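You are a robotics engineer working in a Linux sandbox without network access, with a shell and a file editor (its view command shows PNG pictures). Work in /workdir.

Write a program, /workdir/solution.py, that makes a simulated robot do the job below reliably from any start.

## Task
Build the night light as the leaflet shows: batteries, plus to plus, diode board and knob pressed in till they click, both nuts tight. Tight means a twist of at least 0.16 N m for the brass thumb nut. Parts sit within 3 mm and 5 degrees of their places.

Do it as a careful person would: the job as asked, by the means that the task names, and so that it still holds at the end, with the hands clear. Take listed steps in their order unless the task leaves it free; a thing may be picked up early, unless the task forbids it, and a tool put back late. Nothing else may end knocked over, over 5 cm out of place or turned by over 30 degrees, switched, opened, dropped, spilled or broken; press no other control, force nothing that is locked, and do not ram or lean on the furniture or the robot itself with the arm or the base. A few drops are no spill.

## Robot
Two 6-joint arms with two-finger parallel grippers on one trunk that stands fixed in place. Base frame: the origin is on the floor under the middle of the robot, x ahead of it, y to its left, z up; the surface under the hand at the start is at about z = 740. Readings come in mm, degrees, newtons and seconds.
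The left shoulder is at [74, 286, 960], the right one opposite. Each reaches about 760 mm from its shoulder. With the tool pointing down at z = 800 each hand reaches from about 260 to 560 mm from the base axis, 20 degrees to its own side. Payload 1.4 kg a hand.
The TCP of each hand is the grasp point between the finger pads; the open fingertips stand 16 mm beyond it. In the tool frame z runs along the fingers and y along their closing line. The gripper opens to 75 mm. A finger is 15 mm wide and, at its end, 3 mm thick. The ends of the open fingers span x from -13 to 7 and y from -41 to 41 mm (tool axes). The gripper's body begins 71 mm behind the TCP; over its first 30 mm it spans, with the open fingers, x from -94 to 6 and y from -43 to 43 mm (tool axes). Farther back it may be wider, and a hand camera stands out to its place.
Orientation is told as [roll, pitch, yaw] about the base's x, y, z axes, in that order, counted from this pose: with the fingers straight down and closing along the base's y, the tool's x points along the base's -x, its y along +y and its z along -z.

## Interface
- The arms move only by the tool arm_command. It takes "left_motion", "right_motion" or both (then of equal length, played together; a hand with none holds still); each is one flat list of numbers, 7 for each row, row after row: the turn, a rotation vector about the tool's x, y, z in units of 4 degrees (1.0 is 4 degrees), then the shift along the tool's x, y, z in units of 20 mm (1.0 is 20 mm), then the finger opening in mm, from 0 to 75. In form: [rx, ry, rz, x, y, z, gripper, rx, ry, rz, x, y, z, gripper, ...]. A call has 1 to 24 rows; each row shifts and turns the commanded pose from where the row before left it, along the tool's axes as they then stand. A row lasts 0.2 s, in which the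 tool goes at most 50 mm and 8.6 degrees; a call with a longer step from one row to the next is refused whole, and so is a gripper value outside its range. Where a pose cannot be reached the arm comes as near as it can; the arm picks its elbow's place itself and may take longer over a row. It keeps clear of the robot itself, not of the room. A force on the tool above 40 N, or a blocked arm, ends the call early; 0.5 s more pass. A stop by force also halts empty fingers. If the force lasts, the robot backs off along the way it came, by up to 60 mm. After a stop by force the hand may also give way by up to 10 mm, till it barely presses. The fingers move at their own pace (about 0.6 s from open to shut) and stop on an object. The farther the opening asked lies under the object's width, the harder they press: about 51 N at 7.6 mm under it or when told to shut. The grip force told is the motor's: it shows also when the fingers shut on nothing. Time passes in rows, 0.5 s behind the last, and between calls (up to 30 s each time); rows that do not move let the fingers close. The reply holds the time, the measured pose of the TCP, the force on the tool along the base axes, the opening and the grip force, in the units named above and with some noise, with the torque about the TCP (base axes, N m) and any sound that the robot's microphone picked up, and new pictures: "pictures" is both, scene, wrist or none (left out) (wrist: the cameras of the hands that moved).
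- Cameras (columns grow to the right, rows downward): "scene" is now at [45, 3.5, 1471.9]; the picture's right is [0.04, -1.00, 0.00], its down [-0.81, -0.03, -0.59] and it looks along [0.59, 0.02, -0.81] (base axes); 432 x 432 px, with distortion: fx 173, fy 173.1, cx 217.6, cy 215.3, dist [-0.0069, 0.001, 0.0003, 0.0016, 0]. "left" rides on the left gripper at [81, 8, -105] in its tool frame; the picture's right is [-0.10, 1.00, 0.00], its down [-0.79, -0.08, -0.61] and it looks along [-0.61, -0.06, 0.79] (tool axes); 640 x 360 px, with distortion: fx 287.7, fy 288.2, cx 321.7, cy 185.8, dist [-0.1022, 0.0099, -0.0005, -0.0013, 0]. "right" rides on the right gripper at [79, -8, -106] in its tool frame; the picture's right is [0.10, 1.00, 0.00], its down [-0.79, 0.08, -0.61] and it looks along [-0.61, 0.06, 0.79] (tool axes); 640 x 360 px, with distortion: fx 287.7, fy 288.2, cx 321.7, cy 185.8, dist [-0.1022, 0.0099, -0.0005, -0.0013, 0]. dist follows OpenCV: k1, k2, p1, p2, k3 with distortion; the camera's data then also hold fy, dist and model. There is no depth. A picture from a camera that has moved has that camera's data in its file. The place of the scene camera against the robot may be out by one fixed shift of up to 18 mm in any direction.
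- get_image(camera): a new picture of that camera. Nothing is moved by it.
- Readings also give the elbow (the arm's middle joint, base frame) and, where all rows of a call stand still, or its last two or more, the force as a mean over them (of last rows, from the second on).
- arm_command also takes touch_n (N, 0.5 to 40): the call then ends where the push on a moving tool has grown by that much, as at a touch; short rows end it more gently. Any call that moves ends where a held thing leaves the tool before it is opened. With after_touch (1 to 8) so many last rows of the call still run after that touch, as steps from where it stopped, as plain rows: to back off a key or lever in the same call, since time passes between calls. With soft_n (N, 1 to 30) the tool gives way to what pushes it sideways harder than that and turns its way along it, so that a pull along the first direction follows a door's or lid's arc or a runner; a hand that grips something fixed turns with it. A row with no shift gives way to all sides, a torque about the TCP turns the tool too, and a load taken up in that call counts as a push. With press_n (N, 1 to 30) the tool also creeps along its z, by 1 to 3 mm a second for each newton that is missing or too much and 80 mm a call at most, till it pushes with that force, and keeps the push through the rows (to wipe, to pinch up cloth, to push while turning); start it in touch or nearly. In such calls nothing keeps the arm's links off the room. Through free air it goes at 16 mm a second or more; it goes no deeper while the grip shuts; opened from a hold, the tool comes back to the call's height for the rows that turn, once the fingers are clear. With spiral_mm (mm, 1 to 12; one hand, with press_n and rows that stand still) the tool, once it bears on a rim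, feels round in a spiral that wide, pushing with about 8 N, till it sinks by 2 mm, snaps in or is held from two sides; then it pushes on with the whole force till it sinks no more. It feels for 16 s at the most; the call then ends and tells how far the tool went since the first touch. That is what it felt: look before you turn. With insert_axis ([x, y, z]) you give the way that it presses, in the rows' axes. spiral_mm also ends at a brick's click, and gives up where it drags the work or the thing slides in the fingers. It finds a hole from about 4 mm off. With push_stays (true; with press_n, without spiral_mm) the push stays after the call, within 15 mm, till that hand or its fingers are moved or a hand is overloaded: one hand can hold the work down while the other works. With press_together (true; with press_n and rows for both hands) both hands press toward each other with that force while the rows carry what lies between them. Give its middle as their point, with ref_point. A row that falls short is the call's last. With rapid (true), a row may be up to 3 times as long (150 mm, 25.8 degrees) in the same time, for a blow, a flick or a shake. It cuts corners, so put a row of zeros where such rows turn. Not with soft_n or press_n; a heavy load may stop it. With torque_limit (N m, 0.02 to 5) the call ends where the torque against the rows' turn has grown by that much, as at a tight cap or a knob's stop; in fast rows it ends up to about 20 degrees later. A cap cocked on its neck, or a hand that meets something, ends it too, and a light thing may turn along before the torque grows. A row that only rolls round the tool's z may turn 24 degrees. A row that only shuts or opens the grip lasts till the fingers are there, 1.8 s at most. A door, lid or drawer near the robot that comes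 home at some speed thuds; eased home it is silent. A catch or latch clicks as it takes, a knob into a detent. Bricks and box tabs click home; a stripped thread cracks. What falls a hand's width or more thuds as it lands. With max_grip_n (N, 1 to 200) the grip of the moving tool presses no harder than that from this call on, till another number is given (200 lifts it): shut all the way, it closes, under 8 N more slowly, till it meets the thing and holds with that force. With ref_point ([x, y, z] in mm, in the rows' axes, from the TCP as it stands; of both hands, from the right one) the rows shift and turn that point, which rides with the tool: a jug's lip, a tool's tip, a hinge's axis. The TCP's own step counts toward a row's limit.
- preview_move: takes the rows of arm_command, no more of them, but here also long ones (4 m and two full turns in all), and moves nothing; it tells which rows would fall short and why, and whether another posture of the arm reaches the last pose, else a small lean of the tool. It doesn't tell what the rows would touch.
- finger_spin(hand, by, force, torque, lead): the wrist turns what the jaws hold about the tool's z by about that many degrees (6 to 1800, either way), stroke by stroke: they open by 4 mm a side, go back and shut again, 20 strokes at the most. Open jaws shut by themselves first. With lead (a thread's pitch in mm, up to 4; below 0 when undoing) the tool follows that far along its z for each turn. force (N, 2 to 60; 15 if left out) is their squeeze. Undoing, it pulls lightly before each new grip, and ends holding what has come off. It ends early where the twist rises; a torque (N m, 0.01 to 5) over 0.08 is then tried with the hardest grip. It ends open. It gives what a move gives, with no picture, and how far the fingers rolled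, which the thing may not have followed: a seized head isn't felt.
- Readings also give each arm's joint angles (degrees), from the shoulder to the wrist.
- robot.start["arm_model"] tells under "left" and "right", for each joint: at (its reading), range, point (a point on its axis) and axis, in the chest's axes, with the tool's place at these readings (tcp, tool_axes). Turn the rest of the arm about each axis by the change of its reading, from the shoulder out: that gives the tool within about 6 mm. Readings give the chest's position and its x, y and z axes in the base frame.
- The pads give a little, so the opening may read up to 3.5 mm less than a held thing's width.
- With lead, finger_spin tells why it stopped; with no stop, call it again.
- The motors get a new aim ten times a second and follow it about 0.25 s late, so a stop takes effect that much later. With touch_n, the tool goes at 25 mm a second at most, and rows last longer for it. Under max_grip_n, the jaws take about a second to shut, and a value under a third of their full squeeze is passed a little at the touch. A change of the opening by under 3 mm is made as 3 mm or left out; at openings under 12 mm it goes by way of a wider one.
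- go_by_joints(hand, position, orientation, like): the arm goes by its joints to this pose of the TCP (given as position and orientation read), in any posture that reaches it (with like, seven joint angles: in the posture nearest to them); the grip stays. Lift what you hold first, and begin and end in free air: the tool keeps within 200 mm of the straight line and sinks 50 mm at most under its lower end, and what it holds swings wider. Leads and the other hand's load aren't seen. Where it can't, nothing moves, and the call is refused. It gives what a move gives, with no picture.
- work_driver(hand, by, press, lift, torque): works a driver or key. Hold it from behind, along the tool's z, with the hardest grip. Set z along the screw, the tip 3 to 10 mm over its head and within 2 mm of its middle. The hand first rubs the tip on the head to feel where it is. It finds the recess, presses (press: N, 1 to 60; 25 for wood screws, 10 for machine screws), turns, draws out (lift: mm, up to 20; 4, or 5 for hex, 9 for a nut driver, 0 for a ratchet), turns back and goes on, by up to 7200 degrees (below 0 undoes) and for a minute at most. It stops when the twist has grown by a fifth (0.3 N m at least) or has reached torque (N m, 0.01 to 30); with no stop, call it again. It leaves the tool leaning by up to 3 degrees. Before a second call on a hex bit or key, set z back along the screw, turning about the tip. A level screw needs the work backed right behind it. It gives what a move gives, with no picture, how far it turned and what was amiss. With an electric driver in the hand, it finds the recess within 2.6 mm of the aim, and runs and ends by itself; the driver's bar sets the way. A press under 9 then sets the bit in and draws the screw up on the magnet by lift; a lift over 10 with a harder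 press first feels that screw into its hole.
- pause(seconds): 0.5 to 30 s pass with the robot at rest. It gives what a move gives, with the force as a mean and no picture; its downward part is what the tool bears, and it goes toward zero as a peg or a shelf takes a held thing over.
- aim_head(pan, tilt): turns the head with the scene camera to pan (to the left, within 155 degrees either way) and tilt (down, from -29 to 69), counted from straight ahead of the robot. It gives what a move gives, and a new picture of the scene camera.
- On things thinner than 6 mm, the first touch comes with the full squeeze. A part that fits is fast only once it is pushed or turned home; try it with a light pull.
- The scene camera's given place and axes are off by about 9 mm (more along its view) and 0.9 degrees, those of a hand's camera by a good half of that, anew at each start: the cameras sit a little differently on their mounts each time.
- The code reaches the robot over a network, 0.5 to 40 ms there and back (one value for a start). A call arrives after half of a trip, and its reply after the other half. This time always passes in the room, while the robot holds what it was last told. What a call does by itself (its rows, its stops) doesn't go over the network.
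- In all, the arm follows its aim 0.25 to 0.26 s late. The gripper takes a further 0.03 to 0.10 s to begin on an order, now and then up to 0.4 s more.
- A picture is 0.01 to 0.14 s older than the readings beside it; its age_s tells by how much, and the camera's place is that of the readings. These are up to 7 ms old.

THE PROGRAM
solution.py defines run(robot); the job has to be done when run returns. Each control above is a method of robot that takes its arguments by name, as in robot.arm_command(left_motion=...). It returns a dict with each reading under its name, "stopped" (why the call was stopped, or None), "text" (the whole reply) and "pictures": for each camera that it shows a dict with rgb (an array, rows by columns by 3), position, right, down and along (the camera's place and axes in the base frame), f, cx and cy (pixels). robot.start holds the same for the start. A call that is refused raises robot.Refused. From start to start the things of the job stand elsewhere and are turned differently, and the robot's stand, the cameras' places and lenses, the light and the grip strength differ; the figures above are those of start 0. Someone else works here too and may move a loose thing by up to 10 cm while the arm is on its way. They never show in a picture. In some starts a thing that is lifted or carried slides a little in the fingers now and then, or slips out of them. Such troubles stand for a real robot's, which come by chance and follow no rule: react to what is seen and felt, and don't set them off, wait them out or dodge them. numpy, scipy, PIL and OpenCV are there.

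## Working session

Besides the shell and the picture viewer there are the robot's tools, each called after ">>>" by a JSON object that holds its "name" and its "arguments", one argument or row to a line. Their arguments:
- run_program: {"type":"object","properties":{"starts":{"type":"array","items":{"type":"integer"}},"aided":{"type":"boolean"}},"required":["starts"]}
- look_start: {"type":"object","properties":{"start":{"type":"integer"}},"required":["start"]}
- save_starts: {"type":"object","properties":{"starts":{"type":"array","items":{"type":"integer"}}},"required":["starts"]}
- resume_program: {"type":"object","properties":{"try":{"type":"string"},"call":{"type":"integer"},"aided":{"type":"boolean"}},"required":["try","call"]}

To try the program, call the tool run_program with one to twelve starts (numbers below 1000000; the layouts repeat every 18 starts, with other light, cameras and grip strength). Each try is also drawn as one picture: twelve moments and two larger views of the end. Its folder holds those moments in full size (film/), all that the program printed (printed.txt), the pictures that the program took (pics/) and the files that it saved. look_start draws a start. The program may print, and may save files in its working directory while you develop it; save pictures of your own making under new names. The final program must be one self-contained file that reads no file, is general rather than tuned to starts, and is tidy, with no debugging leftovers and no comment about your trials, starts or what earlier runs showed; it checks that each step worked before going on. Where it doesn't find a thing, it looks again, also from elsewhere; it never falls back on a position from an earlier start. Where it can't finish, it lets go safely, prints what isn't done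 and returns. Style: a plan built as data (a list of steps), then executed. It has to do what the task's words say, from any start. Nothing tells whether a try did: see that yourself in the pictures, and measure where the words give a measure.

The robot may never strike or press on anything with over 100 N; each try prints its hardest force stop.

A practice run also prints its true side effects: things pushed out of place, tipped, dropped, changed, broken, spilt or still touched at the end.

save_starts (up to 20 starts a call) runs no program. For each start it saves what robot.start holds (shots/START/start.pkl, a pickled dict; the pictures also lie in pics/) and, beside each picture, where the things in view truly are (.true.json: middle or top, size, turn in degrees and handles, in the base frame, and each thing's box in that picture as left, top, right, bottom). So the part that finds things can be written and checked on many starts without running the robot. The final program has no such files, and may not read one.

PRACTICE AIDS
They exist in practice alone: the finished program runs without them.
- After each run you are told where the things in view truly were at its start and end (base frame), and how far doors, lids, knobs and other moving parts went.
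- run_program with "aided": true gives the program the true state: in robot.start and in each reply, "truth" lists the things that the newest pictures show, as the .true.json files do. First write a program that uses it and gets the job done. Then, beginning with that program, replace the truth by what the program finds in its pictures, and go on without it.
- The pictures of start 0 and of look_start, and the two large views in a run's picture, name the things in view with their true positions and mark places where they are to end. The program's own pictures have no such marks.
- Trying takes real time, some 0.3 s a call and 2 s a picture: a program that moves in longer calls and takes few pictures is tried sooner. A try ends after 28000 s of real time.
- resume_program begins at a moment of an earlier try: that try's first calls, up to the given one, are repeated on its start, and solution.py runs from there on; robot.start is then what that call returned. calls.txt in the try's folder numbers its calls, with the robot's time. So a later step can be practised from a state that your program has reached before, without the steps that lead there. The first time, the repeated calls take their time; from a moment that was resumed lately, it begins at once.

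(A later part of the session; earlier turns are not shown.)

```bash
cd /workdir && cat src/m7_search.py
```

```text
# --------------------------------------------------------------- searching

SEARCH_X, SEARCH_Y, CELL, TILE = np.arange(0, 900, 2.0), np.arange(-840, 840, 2.0), 2.0, 60
PANE_SLOTS = [at(x, y, 6) for x in (-66, 62) for y in (20, 95)]
IN_SLOT = np.array([0.5, 0.5, 0.3, 0.4, 0.4, 0.3])
BOARDS = [PANE_BOARD, FRAME_BOARD]
FLAT_KINDS = STAGES + BOARDS
MISTAKEN_TURNS = {**dict.fromkeys(STAGES, (0, 180)), PANE_BOARD: (0, 90, 180, 270), FRAME_BOARD: (0, 90)}


def edge_maps(view, height, colours, pool):
    """For each colour and each of 16 outward directions, how well the top view shows such an edge."""
    grid = np.stack(np.meshgrid(SEARCH_X, SEARCH_Y, [height], indexing="ij"), -1)[:, :, 0]
    eye, pixels = view.source.camera[:3, 3], view.pixels(grid)
    seen = (sample(view.free, pixels) > 0) & view.shows(pixels) & (np.linalg.norm(grid - eye, axis=2) < 1.7 * (eye[2] - height))
    top, maps = sample(view.smooth, pixels), []
    for colour in colours:
        slopes = [cv2.Sobel(top @ colour.astype(np.float32), cv2.CV_32F, dx, 1 - dx, scale=1 / 8) for dx in (0, 1)]
        for angle in np.arange(16) * np.pi / 8:
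            c, s = np.float32(np.cos(angle)), np.float32(np.sin(angle))
            fall = np.maximum(-c * slopes[0] - s * slopes[1] - abs(c * slopes[1] - s * slopes[0]), 0)
            fall = cv2.dilate(fall / (fall + 5) * seen, np.ones((2 * pool + 1,) * 2))
            maps.append(np.where(seen, fall, np.float32(0.25))[::pool, ::pool])
    return np.array(maps), seen[::pool, ::pool]


def sightings(view, kind, level):
    """Scores and poses at which a kind of thing, lying flat on a level, matches the picture."""
    size = np.linalg.norm(kind.high[:2])
    pool = 1 + (size > 80) + (size > 150)
    cell, height, eye = CELL * pool, level + min(kind.high[2] - kind.low[2], 16) / 2, view.source.camera[:3, 3]
    colours = np.unique(np.concatenate([kind.edges(np.array([x, 0, 300])) for x in (-300, 300)])[:, 9:], axis=0)
    maps, seen = edge_maps(view, height, colours, pool)
    pad = int(size / cell) + 12
    maps, found = np.pad(maps, ((0, 0), (pad, pad + TILE), (pad, pad + TILE)), constant_values=0.25), []
    near = cv2.dilate(seen.astype(np.uint8), np.ones((pad // 2,) * 2))
    for i, j in itertools.product(range(int(160 / cell), int(760 / cell), TILE), range(0, seen.shape[1], TILE)):
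        if not near[i:i + TILE, j:j + TILE].any():
            continue
        corner = np.array([SEARCH_X[0] + i * cell, SEARCH_Y[0] + j * cell])
        middle, yaws, scores = corner + TILE * cell / 2, range(0, 1 if kind.spins == 2 else 360, 4 if size > 40 else 10), []
        for yaw in yaws:
            T = at(*middle, level - kind.low[2], yaw)
            edges = kind.edges(moved(inverse(T), eye))
            edges = edges[np.linspace(0, len(edges) - 1, 70).astype(int)]
            points, outward = moved(T, edges[:, :3]), edges[:, 6:9] @ T[:3, :3].T
            points = eye + (points - eye) * ((height - eye[2]) / (points[:, 2:] - eye[2]))
            cells = ((points[:, :2] - middle) / cell).round().astype(int).clip(-pad, pad) + (pad + i, pad + j)
            layers = 16 * (edges[:, 9:] @ colours.T).argmax(1) + np.round(np.arctan2(outward[:, 1], outward[:, 0]) * 8 / np.pi) % 16
            scores.append(sum(maps[k, a:a + TILE, b:b + TILE] for k, (a, b) in zip(layers.astype(int), cells)) / len(edges))
        best, turns = np.max(scores, 0), np.argmax(scores, 0)
        for a, b in np.argwhere((best == cv2.dilate(best, np.ones((11, 11)))) & (best > 0.36)):
            found.append((best[a, b], at(*(corner + cell * np.array([a, b])), level - kind.low[2], yaws[turns[a, b]])))
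    return [(score, T) for score, T in found if kind.upright.spins != 2 or brassy(view, T) == (kind.upright is NUT)]


def brassy(view, T):
    """Whether a round part at T has the colour of brass."""
    colours = sample(view.smooth, view.pixels(moved(T, flat_edges(circle(6.5), 9, DARK)[None, :, :3])))
    return np.median(colours @ (0.4, 0, -1)) > 10


def underside(kind):
    """Points of a kind of thing on which it may rest."""
    if kind.spins == 2:
        points = circle(kind.high[0])[0]
    else:
        spans = [[np.linspace(a, b, int((b - a) / 3) + 2) for a, b in zip(low[:2], high[:2])]
                 for low, high in kind.solids if low[2] == kind.low[2]]
        points = np.array([p for span in spans for p in itertools.product(*span)])
    return np.c_[points * (1, 0.1 if kind.spins == 0 else 1), np.full(len(points), kind.low[2])]


def heights(points, things):
    """The height of the table, or of the things on it, under points."""
    out = np.full(len(points), TABLE_Z)
    for thing in things:
        if thing.known:
            local = moved(inverse(thing.pose), points)[:, None, :2]
            solids = thing.kind.solids
            inside = ((local > solids[:, 0, :2]) & (local < solids[:, 1, :2])).all(2)
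            out = np.maximum(out, np.where(inside, solids[:, 1, 2] + thing.position[2], 0).max(1))
    return out


def rests(kind, T, supports):
    """The poses in which a thing may have come to rest at about T, each with its errors."""
    middle, points = (kind.low + kind.high) / 2, underside(kind)
    centre = moved(T, middle)
    flat = at(*centre[:2], heights(centre[None], [] if kind in FLAT_KINDS else supports)[0] - kind.low[2], yaw_of(T))
    if kind in FLAT_KINDS:
        return [(flat, (5, 5, 0.1, 0.05, 0.05, 3))]
    floor, planes, found = heights(moved(flat, points), supports), [], []
    if kind not in LAYERS:
        planes, found = [np.array([0, 0, flat[2, 3] + kind.low[2]])], [(flat, (4, 4, 0.3, 0.2, 0.2, 3))]
    for lean in ((0, 0), (3, 0), (-3, 0), (0, 3), (0, -3)):
        plane = linprog((*lean, 1), -np.c_[points[:, :2], np.ones(len(points))], -floor,
                        bounds=[(-0.8, 0.8), (0, 0) if kind.spins == 0 else (-0.8, 0.8), (None, None)]).x
        if all(abs((plane - other) * (1, 1, 0.03)).max() > 0.05 for other in planes):
            planes.append(plane)
    for slope_x, slope_y, height in planes:
        rest = flat @ ry(-np.arctan(slope_x) / RAD) @ rx(np.arctan(slope_y) / RAD)
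        rest[:3, 3] = np.r_[centre[:2] - rest[:2, :3] @ middle, height - kind.low[2]]
        loose = min(0.2 + tilt_of(rest) / 8, 1)
        found.append((rest, (4, 4, 0.3 + 1.5 * loose, 0.2 + 4 * loose, 0.2 + 4 * loose, 3)))
    return found


class Search:
    """Finds things in a series of pictures."""

    def __init__(self, belief, things):
        self.belief, self.things, self.shots, self.matches = belief, things, [], {}
        self.base, self.board = (next(thing for thing in things if thing.kind in kinds) for kinds in (STAGES, [PANE_BOARD]))

    def add(self, view):
        self.shots.append((view, view.source.reply, view.source.lag))

    def find_all(self, wanted, arms):
        """Looks for several things, and leaves the arms' models at their present readings."""
        lags = [arm.lag for arm in arms]
        for thing in wanted:
            thing.forget()
        # The frames hide much of their board, so it is looked for again once they are known.
        for thing in wanted + [thing for thing in wanted if thing.kind is FRAME_BOARD]:
            thing.forget()
            self.find(thing)
        for arm, lag in zip(arms, lags):
            arm.take_reading(arm.reply)
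            arm.lag = lag

    def recall(self, index):
        """Puts the arm's model back to where a picture was taken."""
        view, reply, lag = self.shots[index]
        view.source.take_reading(reply)
        view.source.lag = lag
        return view

    def guesses(self, kind, atop):
        """The best matches on free ground or atop other parts, grouped by their places, each with the picture that it comes from."""
        level = TABLE_Z + (0 if kind in FLAT_KINDS else 11 if kind in LAYERS else 4)
        if atop:
            level = TABLE_Z + FEET + DECK + LAYER * max(STAGES.index(self.base.kind) - 1, 0) + 6
        if (kind, atop) not in self.matches:
            self.matches[kind, atop] = [(score, T, index) for index in range(len(self.shots))
                                        for score, T in sightings(self.recall(index), kind, level)]
        known = [thing for thing in self.things if thing.known and thing.holder is None]
        boards = [thing for thing in known if thing.kind in BOARDS]
        taken = [thing for thing in known if (thing.kind in FLAT_KINDS if kind in FLAT_KINDS else thing.kind not in BOARDS + PANES)]
        rear, groups = max([board.position[0] + 220 for board in boards], default=np.inf), []
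        for match in sorted(self.matches[kind, atop], key=lambda match: -match[0])[:300]:
            place = match[1][:3, 3]
            near = [group for group in groups if np.linalg.norm(group[0][1][:3, 3] - place) < 8 + np.linalg.norm(kind.high[:2]) / 8]
            if near:
                near[0].append(match)
            elif place[0] < rear and (heights(place[None], taken)[0] > TABLE_Z) == atop:
                groups.append([match])
        return sorted(groups, key=lambda group: -group[0][0] - 0.2 * sum(max(match[0] - 0.5, 0) for match in group))

    def suppose(self, thing, T, sigma, first=None, sighted=None):
        """Puts a thing at T, or where it was sighted in one picture, and follows it through the pictures.

        Gives the number of edge samples that match, and the number of those that do not.
        """
        thing.put(T, sigma, self.board if thing.kind in PANES else None)
        if first is not None:
            view = self.recall(first)
            thing.loosen((40, 40, 0, 0, 0, 8) if thing.kind in FLAT_KINDS else (20, 20, 3, 6, 6, 8))
            relative = inverse(view.source.camera) @ sighted
            sight = np.r_[inverse(relative)[:3, 3] / 6, np.zeros(6)]
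            near = 2 + np.linalg.norm(thing.kind.high[:2]) / 50
            doubt = np.diag(np.r_[near, near, near, 90, 90, 4, 99, 99, 99] ** 2) + np.outer(sight, sight)
            view.accept(thing, Fit(relative, view.source.lens.copy(), np.linalg.inv(doubt), np.zeros(9), 0, 0, 0))
        tally, shown = np.zeros(2), [self.recall(index).prominence(thing) for index in range(len(self.shots))]
        for count, index in enumerate(sorted(np.flatnonzero(shown), key=lambda index: (index != first, -shown[index]))):
            view = self.recall(index)
            found = view.fit(thing)
            if found and found.surprise < 5 and found.share > 0.5:
                view.accept(thing, found)
                tally += found.count, found.count / found.share - found.count
            elif found:
                tally[1] += found.count / max(found.share, 0.1)
            if count > 1 and tally[1] > 2 * tally[0]:
                break
        return tally

    def weigh(self, thing, options):
        """For each option of suppose: the tally, the option and the pose that it leads to."""
        outcomes = []
        for option in options:
            with self.belief.supposing():
                outcomes.append((self.suppose(thing, *option), option, thing.pose))
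            note(f"      try {to_twist(option[0])} -> {to_twist(outcomes[-1][2])} {outcomes[-1][0]}")  # dbg
        return outcomes

    def candidates(self, thing, atop):
        """Outcomes for ever more of the places where a thing may be."""
        kind = thing.kind
        if kind in PANES:
            taken = [other.position for other in self.things if other.known and other.kind in PANES]
            places = [self.board.pose @ slot for slot in PANE_SLOTS if self.board.known]
            yield self.weigh(thing, [(T, IN_SLOT) for T in places if all(np.linalg.norm(T[:3, 3] - p) > 20 for p in taken)])
            return
        supports = [other for other in self.things if other.kind in BOARDS or atop and other.holder in (None, self.base)]
        groups, turns = self.guesses(kind, atop), MISTAKEN_TURNS.get(kind, (0,))
        for place, rank in sorted(itertools.product(range(5), range(3)), key=lambda pair: pair[0] + 1.5 * pair[1]):
            for _, T, index in groups[place][rank:rank + 1] if place < len(groups) else []:
                sighted = self.weigh(thing, [(*rest, index, T @ rz(turn)) for turn in turns for rest in rests(kind, T @ rz(turn), supports)[:2]])
                tally, _, T = max(sighted, key=merit)
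                if tally[0] > tally[1]:
                    rested = self.weigh(thing, [rest for turn in turns for rest in rests(kind, T @ rz(turn), supports)])
                    uneven = np.ptp(heights(moved(T, underside(kind) * 1.3), supports)) > 0
                    yield rested + [(tally * (0.95, 1), *rest) for tally, *rest in sighted if uneven or kind in FLAT_KINDS]

    def find(self, thing):
        """Looks for a thing in all pictures; it is known afterwards if it is there. One that was seen before may have fallen onto another."""
        best, twins = (np.zeros(2), None, None), [other.position for other in self.things if other.known and other.name == thing.name]
        apart = 2 * thing.kind.high[1] - 2
        fallen = thing.position.any() and thing.kind not in FLAT_KINDS + PANES
        for outcomes in itertools.chain(self.candidates(thing, False), self.candidates(thing, True) if fallen else []):
            best = max([best, *(outcome for outcome in outcomes if all(np.linalg.norm((outcome[2][:3, 3] - p)[:2]) > apart for p in twins))], key=merit)
            if best[0][0] > 3.5 * best[0][1] + 60:
                break
        if best[0][0] > 1.8 * best[0][1] + 15:
            self.suppose(thing, *best[1])
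        note(f"  found {thing.name} {thing.known} {to_twist(thing.pose)} {best[0]}")  # dbg
        self.tally = best[0]  # dbg


def merit(outcome):
    return outcome[0] @ (1, -1)
```

```bash
cd /workdir && cat src/m8_job.py
```

```text
# --------------------------------------------------------------- the bench

ON_TABLE = np.array([1, 1, 0.03, 0.01, 0.01, 0.5])
# Where the left hand looks over the table from: x, y, yaw and opening. The right one mirrors it.
OUTLOOKS = [(230, 430, 25, 75), (400, 480, 90, 32), (400, 400, 10, 8), (460, 300, 90, 8),
            (460, 300, -90, 8), (380, 110, -90, 8), (380, 120, -15, 8), (230, 130, -20, 8)]


class Bench:
    """The robot, what it believes about the things on the table, and its basic skills."""

    def __init__(self, robot):
        self.robot, self.belief = robot, Belief()
        self.arms = [Arm(robot, self.belief, side) for side in ("left", "right")]
        kinds = (BASE, *BOARDS, TOP, WALNUT_FRAME, WHITE_FRAME, *PANES, DIODE, BATTERY, BATTERY, NUT, NUT, KNOB)
        self.things = [Thing(self.belief, kind) for kind in kinds]
        self.base, self.board = self.all_of(BASE, PANE_BOARD)
        self.wall, self.table = Thing(self.belief, wall_kind(0, np.zeros((0, 2)))), None
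        self.obstacles = [*self.things, self.wall]
        self.fitted, self.homes, self.tried = set(), {}, {thing: [] for thing in self.things}

    def all_of(self, *kinds):
        return [thing for thing in self.things if thing.kind.upright in kinds]

    def others(self, part):
        return [thing for thing in self.obstacles if thing is not part]

    def partner(self, arm):
        return self.arms[arm is self.arms[0]]

    def loose(self):
        """The things that still lie about."""
        return [thing for thing in self.things if thing.holder in (None, self.board)]

    # ---- looking

    def view(self, arm):
        if not arm.reply.get("pictures", {}).get(arm.side):
            arm.reply["pictures"] = self.robot.get_image(camera=arm.side)["pictures"]
        return View(arm, arm.reply["pictures"][arm.side], self.things)

    def search(self, wanted, outlooks):
        """Looks for things from some outlooks, each a free arm with a tool pose and an opening."""
        search = Search(self.belief, self.things)
        for arm, T, opening in outlooks:
            if not arm.load and arm.room(T) > 0:
                self.travel(arm, T, grip=opening, picture=True)
                view = self.view(arm)
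                if opening > 28:
                    view.align()
                search.add(view)
        search.find_all(wanted, self.arms)

    def overviews(self, aside):
        """Outlooks over the whole table, or others near them."""
        return [(arm, at(x - 20 * aside, arm.sign * (y - 35 * aside), 950 - 10 * aside, arm.sign * (yaw + 20 * aside)) @ DOWN, opening)
                for arm in self.arms for x, y, yaw, opening in OUTLOOKS]

    def close_views(self, thing, distance=290):
        """Outlooks on the place where a thing was last."""
        target, outlooks = np.r_[thing.position[:2], TABLE_Z], []
        for arm in sorted(self.arms, key=lambda arm: np.linalg.norm(target - shoulder(arm.sign))):
            poses = [] if arm.load or len(outlooks) > 2 else [self.gaze(arm, target, distance, turn) for turn in (-75, -25, 25, 75)]
            outlooks += [(arm, T, 8) for T in poses if T is not None]
        return outlooks

    def flank_view(self, pane):
        """The outlook that shows the most of a pane's face."""
        outlooks = self.close_views(pane)
        if not outlooks:
            raise Trouble(f"no camera gets to see the {pane.name} from the side")
        return max(outlooks, key=lambda outlook: abs((outlook[1] @ outlook[0].eye)[:3, 2] @ pane.pose[:3, 1]))

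    def locate(self, wanted):
        """Looks for those of the things that are not known: first where they were, then everywhere."""
        for aside in (None, 0, 1):
            missing = [thing for thing in wanted if not thing.known]
            if missing and aside is not None:
                self.search(missing, self.overviews(aside))
            elif len(missing) == 1 and missing[0].position.any():
                self.search(missing, self.close_views(missing[0]))

    def measure_table(self):
        """The table is taken to end where the things on it end; the leaflet stands behind them."""
        corners = np.concatenate([moved(thing.pose, thing.kind.corners) for thing in self.loose() if thing.known])[:, :2]
        self.table = self.table or (np.maximum(corners.min(0), (STAND_FRONT + 10, -np.inf)), corners.max(0))
        self.wall.kind = wall_kind(self.table[1][0], corners)
        self.wall.put(at(z=TABLE_Z), np.zeros(6))

    def look_at_part(self, arm, part):
        """Updates a part that is about to be taken. The pane board guides the hand to its panes and to what they hide."""
        view, before = self.view(arm), part.position
        panes = [pane for pane in self.all_of(*PANES) if pane.holder is self.board]
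        screened = part.kind.spins is not None and any(
            hidden(before[None] + 7 * UP, arm.camera[:3, 3], pane.pose, pane.kind.solids, 10).any() for pane in panes)
        if screened or part in panes:
            if view.track(self.board, ON_TABLE * 6) is False:
                raise Trouble("the pane board is not where it was", self.board)
            seen = view.track(part, None if screened else (0.2, 4, 0.2, 2, 0.1, 0.5), part.pose, 0.45, not screened)
        else:
            seen = view.track(part, (8, 8, 2, 3, 3, 5), least=0.45 if part.kind is KNOB else 0.55)
        if not seen and not screened:
            raise Trouble(f"the {part.name} is not where it was", part)
        if np.linalg.norm(before - part.position) > 15:
            raise Trouble(f"the {part.name} has been moved")

    def look_at_base(self, arm):
        """Updates the base and the part in the hand."""
        if self.view(arm).track(self.base, ON_TABLE * 8) is False:
            raise Trouble("the base is not where it was", self.base)
        if arm.load:
            self.look_at_load(arm)

    def look_at_load(self, arm, first=False):
        """Updates the part in a hand, which may have slid between the pads."""
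        view, part, tip = self.view(arm), arm.load, arm.pose @ pose(TIP)
        if part.kind in PANES:
            # Seen edge on, a pane would not betray a slip, so its pose is worked out afresh each time.
            part.put(arm.pose @ arm.taken, (0.8, 0.25, 0.8, 0.5, 1, 0.5), arm, tip)
            view.track(part, least=0.4)
        elif view.track(part, sliding(part), tip, 0.4, not first) is False:
            raise Trouble(f"the {part.name} does not sit in the hand as it should")
        if not arm.holds():
            raise Trouble(f"the {part.name} has left the hand")

    def look_from_side(self, arm):
        """A hand's own camera hardly sees its load slide along the line of sight, so the other hand's camera has a look."""
        other, post = self.partner(arm), self.side_post(arm)
        if post is not None:
            with contextlib.suppress(Trouble):
                self.go(other, post)
                self.measure_slide(arm)
            self.park(other)

    def measure_slide(self, arm):
        """Works out from the pictures of both hands how far the part in this one has slid between the pads."""
        part, tip = arm.load, pose(TIP)
        arm.play([arm.command], picture=True)
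        own, side = self.view(arm), self.view(self.partner(arm))
        side.things = [*self.things, Hand(arm)]
        with self.belief.supposing():
            part.put(arm.pose @ arm.taken, sliding(part) * (1, 0.7, 1, 0.3, 0.7, 0.3), arm, arm.pose @ tip)
            seen = all(view.track(thing, least=least) for view, thing, least in (
                (own, self.base, 0.55), (side, self.base, 0.55), (side, part, 0.6), (own, part, 0.4)))
            slide = to_twist(inverse(tip) @ part.local @ inverse(arm.taken) @ tip) * (1, 0, 1, 0, 1, 0)
        note(f"    side {seen} slide {slide} before", to_twist(inverse(tip) @ part.local @ inverse(arm.taken) @ tip))  # dbg
        if seen:
            arm.taken = tip @ from_twist(slide) @ inverse(tip) @ arm.taken
            part.put(arm.pose @ arm.taken, (0.5, 0.35, 0.5, 0.6, 0.6, 0.6), arm, arm.pose @ tip)
            own.track(part, least=0.4)

    # ---- moving

    def travel(self, arm, goal, **options):
        """Goes to a tool pose through free air, with the other hand out of the way."""
        if not self.partner(arm).parked:
            self.park(self.partner(arm))
        if arm.room(goal) < 0:
            raise Trouble(f"the {arm.side} arm does not reach that far")
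        self.go(arm, goal, **options)

    def go(self, arm, goal, grip=None, **options):
        """The fingers take their new opening on the way, so they first have to be clear of what they stand round."""
        arm.parked = False
        if grip is not None:
            if min(clearance(arm.pose, hand_spheres(opening), self.obstacles)[0] for opening in np.linspace(arm.opening, grip, 4)) < 8:
                arm.back_out()
            arm.grip = grip
        arm.anchor()
        arm.follow(route(arm, arm.joints_for(goal), [*self.obstacles, Hand(self.partner(arm))]), **options)

    def park(self, arm):
        self.go(arm, at(270, arm.sign * 420, 950, arm.sign * 30) @ DOWN)
        arm.parked = True

    def side_post(self, arm):
        """The pose of the other hand from which its camera best sees the part in this one, and the base, or None."""
        other, part, hand = self.partner(arm), arm.load, Hand(arm)
        view = View(other, self.robot.start["pictures"][other.side], [*self.things, hand])
        spheres, sight, best = hand_spheres(other.opening), unit(part.position - arm.camera[:3, 3]), (0, None)
        for heading, dip, distance, swing, lean in itertools.product(range(0, 360, 15), (27, 42), (230, 290), (-60, 0, 60), (0, 25)):
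            ray, T = (rz(heading) @ ry(dip))[:3, 0], rz(heading) @ ry(-lean) @ rz(swing) @ DOWN
            T = shifted(T, part.position - ray * distance - (T @ other.eye)[:3, 3])
            screened = (T @ other.eye)[0, 3] < STAND_FRONT + 10
            if other.load or screened or other.room(T) < 6 or clearance(T, spheres, [*self.obstacles, hand])[0] < 25:
                continue
            joints, beside = other.joints_for(T), np.linalg.norm((moved(T, spheres[:, :3]) - arm.pose[:3, 3])[:, :2], axis=1)
            if (beside - spheres[:, 3]).min() > 110 and np.linalg.norm(other.links(joints)[:, None] - arm.links(arm.joints), axis=2).min() > 155:
                with self.belief.supposing():
                    other.motors = other.motors_for(joints)
                    worth = view.prominence(part) * view.prominence(self.base) ** 0.3
                worth *= np.linalg.norm(np.cross(ray, sight)) * (0.3 + abs(ray @ arm.pose[:3, 1]))
                best = max(best, (worth, T), key=lambda post: post[0])
        note(f"    post {best[0]}", best[0] and to_twist(best[1] @ DOWN))  # dbg
        return best[1]

    def gaze(self, arm, target, distance, turn=0):
        """A tool pose from which the camera sees a point from about so far, or None."""
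        outward = target - shoulder(arm.sign)
        heading = np.arctan2(outward[1], outward[0]) / RAD
        for lean, swing in itertools.product((0, 12, 24, 36), (0, 25, -25)):
            T = rz(heading) @ ry(-lean) @ rz(turn + swing) @ DOWN
            T = shifted(T, target - moved(T @ arm.eye, unit((0, -0.3, 1)) * distance))
            if arm.room(T) > 5 and clearance(T, hand_spheres(75), self.obstacles)[0] > 20:
                return T
        return None

    def spots(self, part):
        """Poses in which a part could be laid down with room around it."""
        kind, others = part.kind, [thing for thing in self.others(part) if thing.holder is not part]
        low, high = self.table[0] + (0 if part is self.base else 12), self.table[1]
        spots = np.array([at(x, y, TABLE_Z - kind.low[2], yaw) for x in np.arange(low[0] + kind.high[1] + 1, 540, 25)
                          for y in range(-450, 451, 25) for yaw in range(0, 360, 60 if kind.spins == 2 else 30)])
        corners = kind.corners @ spots[:, :2, :3].transpose(0, 2, 1) + spots[:, None, :2, 3]
        spots = spots[((corners > low) & (corners < high)).all((1, 2))]
        spheres = load_spheres(kind.solids[:1] if part is self.base else kind.solids, np.eye(4), 25)
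        gaps = clearance(spots, spheres, others, table=False)
        spots = spots[gaps >= np.clip(np.sort(gaps)[-40:].min(initial=18), 9, 18)]
        if part.kind in LAYERS:
            board = self.all_of(FRAME_BOARD)[0]
            rails = np.array([board.pose @ at(0, y, RAIL_TOP, yaw) for y in range(-90, 91, 10) for yaw in (0, 180)])
            spots = np.r_[spots, rails[clearance(rails, spheres, [t for t in others if t is not board], table=False) > 14]]
        return spots

    # ---- taking and leaving

    def steer(self, arm, points, targets, joints, tolerance, tries=8):
        """Nudges the wrist till points of the tool lie over their targets, both given as functions. Counts the nudges."""
        least = np.inf
        for count in range(tries + 1):
            change, miss = arm.correction(points(), targets(), joints)
            least = min(least, miss)
            if miss < tolerance or miss > least + 1.5 or count == tries:
                note(f"    steer {count} miss {miss:.2f} {change}")  # dbg
                return count
            arm.nudge(change * (0, 0, 0, 1, 1, 1))

    def grip(self, part, move, force):
        """Goes to a part and shuts the fingers on it."""
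        arm, grasp = move.arm, move.grasp

        def above(distance):
            return part.pose @ approach([grasp], distance)[0]

        def tips():
            return moved(arm.pose, [TIP])

        def on_course():
            return moved(above(distance_to(arm, part, grasp)), [TIP])
        opening, depth = min(grasp.width + 2 * move.gap, 75), part.kind.high[2] - moved(grasp.tool, TIP)[2]
        high = next((distance for distance in (max(depth + 20, 45), 45) if arm.room(above(distance)) > 3), 28)
        self.tried[part].append(move)
        self.homes.setdefault(part, part.pose)
        self.travel(arm, above(high), grip=max(opening, 45), picture=True)
        arm.way_out = part.pose[:3, :3] @ grasp.away
        self.look_at_part(arm, part)
        for _ in range(2):
            if np.linalg.norm(tips() - on_course()) > (5 if depth > 15 else 10):
                arm.glide(above(high))
        arm.glide(above(18), step=6, grip=opening, picture=True)
        self.look_at_part(arm, part)
        self.steer(arm, tips, on_course, (3, 4), 0.35 * move.gap, 3)
        if abs((tips() - on_course()) @ arm.pose[:3, 1]) > move.gap + 1:
            raise Trouble(f"the fingers do not come round the {part.name}")
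        for _ in range(3):
            if abs(distance_to(arm, part, grasp)) > 1.2:
                arm.glide(above(0), step=6)
        note("    grasp err", to_twist(inverse(above(0)) @ arm.pose))  # dbg
        if distance_to(arm, part, grasp) > 4.5:
            raise Trouble(f"the fingers do not get down to the {part.name}", part)
        arm.shut(force)
        arm.grasp = grasp
        if not arm.holds():
            raise Trouble(f"the fingers have not closed on the {part.name}", part)

    def take(self, part, move):
        """Grips a part and lifts it."""
        arm = move.arm
        self.grip(part, move, 200)
        slotted, low = part.holder is self.board, arm.pose
        self.attach(arm, part, move.grasp)
        arm.glide(shifted(low, arm.way_out * 26), step=4 if slotted else 7, picture=True)
        arm.way_out = UP
        if slotted and self.view(arm).track(self.board, ON_TABLE * 3) is False:
            arm.glide(low, step=4)
            self.let_go(arm, part.pose, ON_TABLE, self.board)
            raise Trouble(f"the board has come up with the {part.name}", self.board)
        self.look_at_load(arm, first=True)
        note("    in hand", to_twist(part.local @ move.grasp.square), arm.opening, arm.reply[arm.side + "_ft_force"])  # dbg

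    def draw_board(self, pane, move):
        """Draws the board nearer by a pane. Lifted by a leaning hand, the pane would jam in its slot."""
        arm, board, home = move.arm, self.board, self.homes.setdefault(self.board, self.board.pose)

        def wanted():
            return (home[:3, 3] + DRAW - board.position) * (1, 0, 0)
        if wanted()[0] > -1:
            raise Trouble(f"the {pane.name} stands too far away", board)
        self.grip(pane, move, 20)
        for count in range(5):
            before, goal = arm.pose[:3, 3], shifted(arm.pose, wanted())
            if count:
                arm.play(np.linspace(arm.command, arm.command + arm.reaching(goal) - arm.joints, 4), picture=True)
            else:
                arm.glide(goal, step=4, learn=False, picture=True)
            board.put(shifted(board.pose, (arm.pose[:3, 3] - before) * (1, 1, 0)), ON_TABLE * 4)
            arm.strain(0.15)
            if not self.view(arm).track(board) or wanted()[0] > -1.5:
                break
            note("    drawn", board.position - home[:3, 3], arm.reply[arm.side + "_ft_force"])  # dbg
        note("    drawn", board.position - home[:3, 3], arm.reply[arm.side + "_ft_force"])  # dbg
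        arm.play([arm.resting()] * 2)
        arm.set_grip(24)
        arm.back_out()
        board.forget()
        self.locate([board])

    def attach(self, arm, part, grasp):
        """The pads centre the part and square it up; along the pads it stays as it lay."""
        tip = pose(TIP)
        slip = to_twist(inverse(arm.pose @ tip) @ part.pose @ grasp.tool @ tip)
        round_one = part.kind.spins == 2
        held = arm.pose @ tip @ from_twist(slip * (1, 0, 1, 0.3, 1, 0)) @ inverse(grasp.square @ tip)
        sigma = (0.8, 0.35, 0.6) + ((0.5, 0.5, 0.1) if round_one else (1.2 + abs(grasp.lean) / 3, 1.2, 0.7))
        part.put(held, sigma, arm, arm.pose @ tip)
        arm.load, arm.taken = part, part.local

    def tool_for(self, arm, goal, height=0.0):
        return shifted(goal, UP * height) @ inverse(arm.load.local)

    def let_go(self, arm, place, sigma, holder=None, gap=4.0):
        """Opens the fingers and draws back from a part that now stands at the given place."""
        part, grasp = arm.load, arm.grasp
        arm.play([arm.resting()] * 2)
        arm.set_grip(grasp.width + 2 * gap)
        arm.load = None
        part.put(place, sigma, holder)
        away = place[:3, :3] @ grasp.away
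        arm.glide(shifted(arm.pose, away * 26), step=7, picture=True)

    def lay_down(self, arm, goal):
        """Sets the held part down on the table."""
        part, grasp = arm.load, arm.grasp

        def above(height):
            levelled = self.tool_for(arm, goal, height)
            return levelled if arm.room(levelled) > 0 and not grasp.tips else shifted(goal, UP * height) @ grasp.laid
        self.travel(arm, above(22), picture=True)
        with contextlib.suppress(Trouble):
            self.look_at_load(arm)
        if not arm.holds():
            raise Trouble(f"the {part.name} has left the hand")
        arm.glide(above(6), step=6)
        arm.glide(above(-4), step=4, learn=False)
        rest = part.pose
        if grasp.tips:
            rest, part.kind = arm.pose @ inverse(grasp.laid), part.kind.tipped
        self.let_go(arm, at(*rest[:2, 3], goal[2, 3], yaw_of(rest)), ON_TABLE * 2 + (0, 0, 0.3, 0, 0, 0), gap=6)
        if not self.view(arm).track(part, ON_TABLE * 8):
            part.forget()
            self.locate([part])
        if not part.known:
            raise Trouble(f"the {part.name} does not lie where it was put")

    def put_aside(self, arm):
        """Lays the held part down nearby; a pane goes back into its holder."""
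        part, grasp = arm.load, arm.grasp
        if part.kind in PANES:
            return self.lay_down(arm, self.homes[part])
        spots = self.spots(part)
        costs = reach_costs(arm, spots, [grasp], True)[:, 0] + np.linalg.norm(spots[:, :3, 3] - part.position, axis=1) / 100
        for n in costs.argsort():
            if np.isfinite(costs[n]) and crowding(spots[n], [grasp], True, 5, self.others(part))[0] < 1:
                return self.lay_down(arm, spots[n])
        raise Trouble(f"there is no room for the {part.name}")

    def free(self, arm):
        """After a mishap, gets a hand clear of what it touches and checks that it still has its load."""
        if arm.load and not arm.holds():
            arm.load.forget()
            arm.load.dropped, arm.load = True, None
        if not arm.load and not arm.grip:
            arm.set_grip(arm.opening + 8)
        if not arm.parked:
            arm.back_out()

    def planner(self, part):
        return Planner(self.arms, part, self.obstacles, self.tried[part])

    def carry(self, part, goals, lift=28):
        """Takes a part in a grip that serves one of the goals, by way of other spots if need be."""
        for _ in range(3):
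            move = self.planner(part).plan(goals(), lift, lambda: self.spots(part))
            note(f"  {part.name}: {move.arm.side} cost {move.cost:.1f} final {move.final} gap {move.gap} tool {to_twist(move.grasp.tool @ DOWN)} goal {to_twist(move.goal)}")  # dbg
            if part.kind in PANES and not move.final:
                self.draw_board(part, move)
            else:
                self.take(part, move)
                if move.final:
                    return move
                self.lay_down(move.arm, move.goal)
            self.tried[part].pop()
        raise Trouble(f"the {part.name} cannot be brought within reach")

    def tip_over(self, part):
        """Turns a fallen round part by a quarter toward upright."""
        spots = self.spots(part)
        move = self.planner(part).tipping(spots[::len(spots) // 350 * 2 + 1])
        note(f"  {part.name}: {move.arm.side} cost {move.cost:.1f} final tips {move.grasp.tips} gap {move.gap} goal {to_twist(move.goal)}")  # dbg
        self.take(part, move)
        self.lay_down(move.arm, move.goal)
        self.tried[part].clear()

    def offset(self, part, place):
        """How far a part is from its place on the base, in the base's axes."""
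        local = inverse(self.base.pose) @ part.pose
        return local[:3, 3] - place[:3, 3]


def sliding(part):
    """By about how much a part may slide in the fingers, at their tips and in the tool's axes."""
    return np.array((3, 0.3, 4, 0, 0, 0) if part.kind.spins == 2 else (5, 0.5, 5, 2, 8, 2))


def distance_to(arm, part, grasp):
    """How far the fingertips still are from a grasp, along its way in."""
    return (moved(inverse(part.pose) @ arm.pose, TIP) - moved(grasp.tool, TIP)) @ grasp.away
```

```bash
cd /workdir && sed -n 1,260p src/m9_plan.py
```

```text
# ----------------------------------------------------------------- seating

THREAD, TIGHT = 6.5, 0.22
SEATED = (0.4, 0.4, 0.4, 0.4, 0.3, 0.3)
AIMS = np.array([(0, 0), (0, 0), (1, 0), (-1, 0), (0, 1), (0, -1), (2, 0), (-2, 0), (0, 0)])


class Seat:
    """Where a part belongs on the base.

    It may be turned by any of the turns. It meets its guides at the given points of its own, drop
    millimetres above its place, and canted so that one end leads. It is on them once it has sunk by
    the catch, no more than play aside. It has to be in line when it has sunk by snug. After a miss
    the aim is shifted by strides along and across the base.
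    """

    def __init__(self, place, turns, drop, guides, catch=3.0, play=4.0, strides=(0.8, 0.7), cant=0.0, snug=0.0):
        self.places, self.guides = np.array([place @ rz(turn) for turn in turns]), np.array(guides, float)
        self.drop, self.catch, self.play, self.aims, self.snug = drop, catch, play, AIMS * strides, snug
        self.entries = [at(-way * cant / 5, 0, drop + self.guides[-1, 0] * cant * RAD) @ ry(way * cant) for way in (1, -1)]


class Landing:
    """Brings the part in a hand down to one of the places of its seat."""

    def __init__(self, bench, arm, seat, place):
        self.bench, self.arm, self.part, self.seat, self.place = bench, arm, arm.load, seat, place
        self.entry = max(seat.entries, key=lambda entry: arm.room(bench.tool_for(arm, self.goal @ entry), 50, STEADY_ELBOW))

    @property
    def goal(self):
        return self.bench.base.pose @ self.place

    @property
    def height(self):
        return self.bench.offset(self.part, self.place)[2]

    @property
    def gap(self):
        """How far the part is above the tops of its guides."""
        return self.height - self.entry[2, 3]

    @property
    def centred(self):
        return np.linalg.norm(self.bench.offset(self.part, self.place)[:2]) < self.seat.play

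    @property
    def lever(self):
        """How far the part sinks for each degree of the shoulder."""
        return RAD * (np.linalg.norm((self.part.position - shoulder(self.arm.sign))[:2]) - 20)

    def guides(self):
        return moved(self.part.pose, self.seat.guides)

    def misses(self):
        return self.guides() - moved(self.goal, self.seat.guides)

    def targets(self, aim=(0, 0)):
        return moved(self.bench.base.pose @ at(*aim, -self.seat.snug) @ self.place @ self.entry, self.seat.guides)

    def look(self):
        """Looks again after the part has borne on the base."""
        self.bench.base.loosen(ON_TABLE * 0.3)
        self.arm.strain(0.15)
        self.bench.look_at_base(self.arm)

    def land(self, finish):
        """Sets the part onto its guides, aiming anew till finish has got it home from there."""
        bench, arm = self.bench, self.arm
        bench.travel(arm, bench.tool_for(arm, self.goal @ self.entry, 18), picture=True)
        bench.look_at_base(arm)
        arm.heard, failures, drifts = "", 0, [np.zeros(2)]
        for count, aim in enumerate(self.seat.aims):
            if count % 3 == 1 and self.part.kind not in LAYERS:
                bench.look_from_side(arm)
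            aim = aim - np.sum(drifts, 0) / max(count, 1)
            self.hover(aim)
            self.sink()
            drifts.append(np.clip(((self.guides() - self.targets(aim)).mean(0) @ bench.base.pose[:3, :3])[:2], -1, 1))
            note("    landed", aim, bench.offset(self.part, self.place), self.gap, truth(bench, arm, self.part))  # dbg
            if "snap" in arm.heard or self.gap < -self.seat.catch and self.centred:
                if finish():
                    return
                failures += 1
            self.rise()
            if failures == 3:
                break
            arm.anchor()
        raise Trouble(f"the {self.part.name} does not find its way into its place")

    def hover(self, aim):
        """Holds the part where the shoulder alone would swing it onto its guides, or by the aim beside them."""
        bench, arm, joints, snug = self.bench, self.arm, (1, 3, 4, 5), self.seat.snug
        targets = functools.partial(self.targets, aim)
        for count in range(4):
            for _ in range(3):
                level = np.ptp((self.guides() - targets())[:, 2]) < 4
                if level and 2.5 < self.gap < 8 and arm.correction(self.guides(), targets(), joints)[1] < 3.5:
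                    break
                touching = arm.reaching(bench.tool_for(arm, self.goal @ self.entry, -snug))
                arm.glide(arm.chain(touching - SHOULDER * (5 + snug) / self.lever)[0], step=5)
            bench.look_at_base(arm)
            if not bench.steer(arm, self.guides, targets, joints, 0.5 if count else 0.3, 5):
                break
        note("    hover", bench.offset(self.part, self.place), self.gap, arm.motors.round(), arm.droop)  # dbg

    def sink(self):
        """Lets the shoulder down till the part bears on something, and works it in if it has not sunk."""
        arm, catch = self.arm, self.seat.catch
        lead = arm.friction[1] + (self.gap + max(catch, 1) + 3) / self.lever
        arm.play([arm.resting() + SHOULDER * lead * share for share in (0.6, 0.75, 0.9, 1, 1)])
        for _ in range(4):
            note("    sunk", self.bench.offset(self.part, self.place), self.gap, arm.reply[arm.side + "_ft_force"])  # dbg
            if self.gap < -max(catch + 0.5, 0) or arm.force[2] > 2.2:
                break
            arm.play([arm.command + SHOULDER * 0.35] * 2)
        for count in range(3):
            if self.gap < -catch - 0.5 or count and self.gap > -min(2.5, catch / 2):
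                break
            self.rub(3, 3.0 if self.part.kind in PANES else 2.4)
            note("    rubbed", self.bench.offset(self.part, self.place), self.gap, arm.reply[arm.side + "_ft_force"])  # dbg
        self.look()

    def rise(self):
        """Draws the part off its guides. Canted, it would jam on them and take the base along, so it is levelled first."""
        arm, levels = self.arm, self.misses()[:, 2]
        if np.ptp(levels) > 10:
            arm.glide(self.bench.tool_for(arm, self.goal, levels.max()), step=4, learn=False)
            note("    levelled", self.misses().ravel(), arm.reply[arm.side + "_ft_force"])  # dbg
        arm.glide(shifted(arm.pose, UP * max(9, 8 - self.gap)), step=5, learn=False)
        note("    risen", arm.reply[arm.side + "_ft_force"])  # dbg

    def rub(self, force, size):
        """Bears down and works the wrist round in a spiral, out to size times its friction."""
        arm, angles = self.arm, np.arange(15) * np.pi / 3
        middle = arm.resting() + arm.bearing(arm.joints, self.guides().mean(0), -UP * force) + arm.friction * SHOULDER
        ways = np.c_[np.zeros((15, 3)), np.cos(angles), np.sin(angles), np.cos(1.5 * angles)]
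        arm.play([middle, *(middle + arm.friction * ways * np.linspace(1.3, size, 15)[:, None]), middle, middle])

    def lower(self):
        """Slides the part down its guides. Tells whether it has got to its place."""
        bench, arm = self.bench, self.arm
        for count in range(5):
            if self.height < 1.5:
                break
            if count > 2:
                self.rub(6, 2)
            else:
                arm.glide(bench.tool_for(arm, self.goal, max(self.height - 22, -3)), step=4, learn=False)
            note("    lowered", bench.offset(self.part, self.place), arm.reply[arm.side + "_ft_force"])  # dbg
        self.look()
        misses = self.misses()
        note("    down", misses.ravel())  # dbg
        return (abs(misses) < (4.5, 4.5, 9)).all() and misses[:, 2].mean() < 4.5

    def press(self):
        """Bears down on the part with growing force. Tells whether it has clicked."""
        arm = self.arm
        for force in (4, 8, 12, 17, 22, 27, 31):
            push = arm.bearing(arm.joints, self.goal[:3, 3], -UP * force)
            end = arm.resting() + push + arm.friction * np.clip(push / 1.5, -1, 1) * SHOULDER
            with contextlib.suppress(Trouble):
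                arm.play([*np.linspace(arm.command, end, 4)[1:], end])
            note("    press", force, arm.reply[arm.side + "_ft_force"], arm.pose[:3, 3], sounds(arm))  # dbg
            if "snap" in arm.heard or arm.reply["stopped"] or np.linalg.norm(arm.force) > 34:
                break
        arm.play(np.linspace(arm.command, arm.resting(), 3)[1:])
        arm.strain(0.25)
        self.bench.base.loosen(ON_TABLE * 0.7)
        return "snap" in arm.heard

    def leave(self, gap=4.0):
        """Lets go of the seated part and looks at it."""
        bench, arm, part = self.bench, self.arm, self.part
        bench.fitted.add(part)
        bench.base.kind = GROWTH.get(part.kind, bench.base.kind)
        bench.let_go(arm, self.goal, SEATED, bench.base, gap)
        part.known = part.kind not in GROWTH
        bench.base.loosen(ON_TABLE * 0.5)
        if self.seated(arm) or part.kind not in PANES:
            return
        # Seen edge on, a pane may deceive.
        part.put(self.goal, SEATED, bench.base)
        arm, T, opening = bench.flank_view(part)
        bench.travel(arm, T, grip=opening, picture=True)
        if not self.seated(arm):
            bench.fitted.remove(part)
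            raise Trouble(f"the {part.name} does not stand in its slot")

    def seated(self, arm):
        """Looks at the base and at the part on it. Tells whether that is seen in its place."""
        bench, part = self.bench, self.part
        bench.look_at_base(arm)
        seen = part.known and bench.view(arm).track(part, (4, 2, 6, 5, 8, 3), self.goal)
        note("  left", bench.offset(part, self.place), tilt_of(part.local), truth(bench, arm, part))  # dbg
        return seen and self.height < 3 and tilt_of(part.local) < 5


class Spindle:
    """One hand's strokes about a post. A nut goes down as the yaw falls."""

    def __init__(self, bench, arm, nut, seat):
        self.bench, self.arm, self.nut, self.place = bench, arm, nut, seat.places[0]
        (self.start,), (self.span,) = sweeps(arm, self.axis[None], bench.others(nut))

    @property
    def axis(self):
        return self.bench.base.pose @ self.place

    @property
    def height(self):
        return self.bench.offset(self.nut, self.place)[2]

    @property
    def yaw(self):
        middle = self.start - self.span / 2
        return middle + wrapped(yaw_of(inverse(self.axis) @ self.arm.pose @ DOWN) - middle)

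    def mount(self, height):
        """Takes the nut to be on its post, at a height over its place."""
        self.nut.put(shifted(self.axis, UP * height), np.full(6, 0.01), self.bench.base)

    def swing(self, goal, height, force, step, **options):
        """Turns the hand about the post, bearing down with a force."""
        arm, yaws = self.arm, np.linspace(self.yaw, goal, int(abs(goal - self.yaw) / step) + 2)[1:]
        tools = nut_tool(self.axis, yaws, height)
        if arm.load:
            tools = tools @ pose(moved(inverse(nut_tool(np.eye(4), 0)), (0, 0, 0)) - self.nut.local[:3, 3])
        path = arm.reaching(tools)
        arm.follow(path, np.array([arm.bearing(q, self.axis[:3, 3], -UP * force) for q in path]), False, rapid=True, **options)

    def takes_thread(self, landing):
        """Gives the held nut a first stroke, a look and a light pull. Tells whether it stays on."""
        arm = self.arm
        self.swing(self.start - self.span, THREAD - 0.5, 2.5, 12, picture=True)
        landing.look()
        centred, before = landing.centred, arm.pose[2, 3]
        note("    turned", self.bench.offset(self.nut, self.place), self.span, truth(self.bench, arm, self.nut))  # dbg
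        arm.play([arm.resting() + arm.bearing(arm.joints, self.axis[:3, 3], UP * 3.5) - arm.friction * SHOULDER] * 3)
        note("    pull", arm.pose[2, 3] - before)  # dbg
        if centred and arm.pose[2, 3] - before < 3:
            return True
        self.swing(self.start, THREAD + 10, 0, 12)
        return False

    def stroke(self, torque):
        """Goes back with open fingers, grips the nut and turns it. Tells whether the torque was reached."""
        bench, arm, height = self.bench, self.arm, self.height
        level = max(height - 3, 0)
        arm.play([arm.resting()] * 2, grip=42)
        arm.anchor()
        self.swing(self.start, level, 0, 22, picture=True)
        bench.base.loosen(ON_TABLE * 0.4)
        bench.look_at_base(arm)
        for _ in range(2):
            tool = nut_tool(self.axis, self.yaw, level)
            if (abs(tool - arm.pose)[:3, 3] > (4, 4, 3)).any():
                note("    level", (arm.pose - tool)[:3, 3])  # dbg
```

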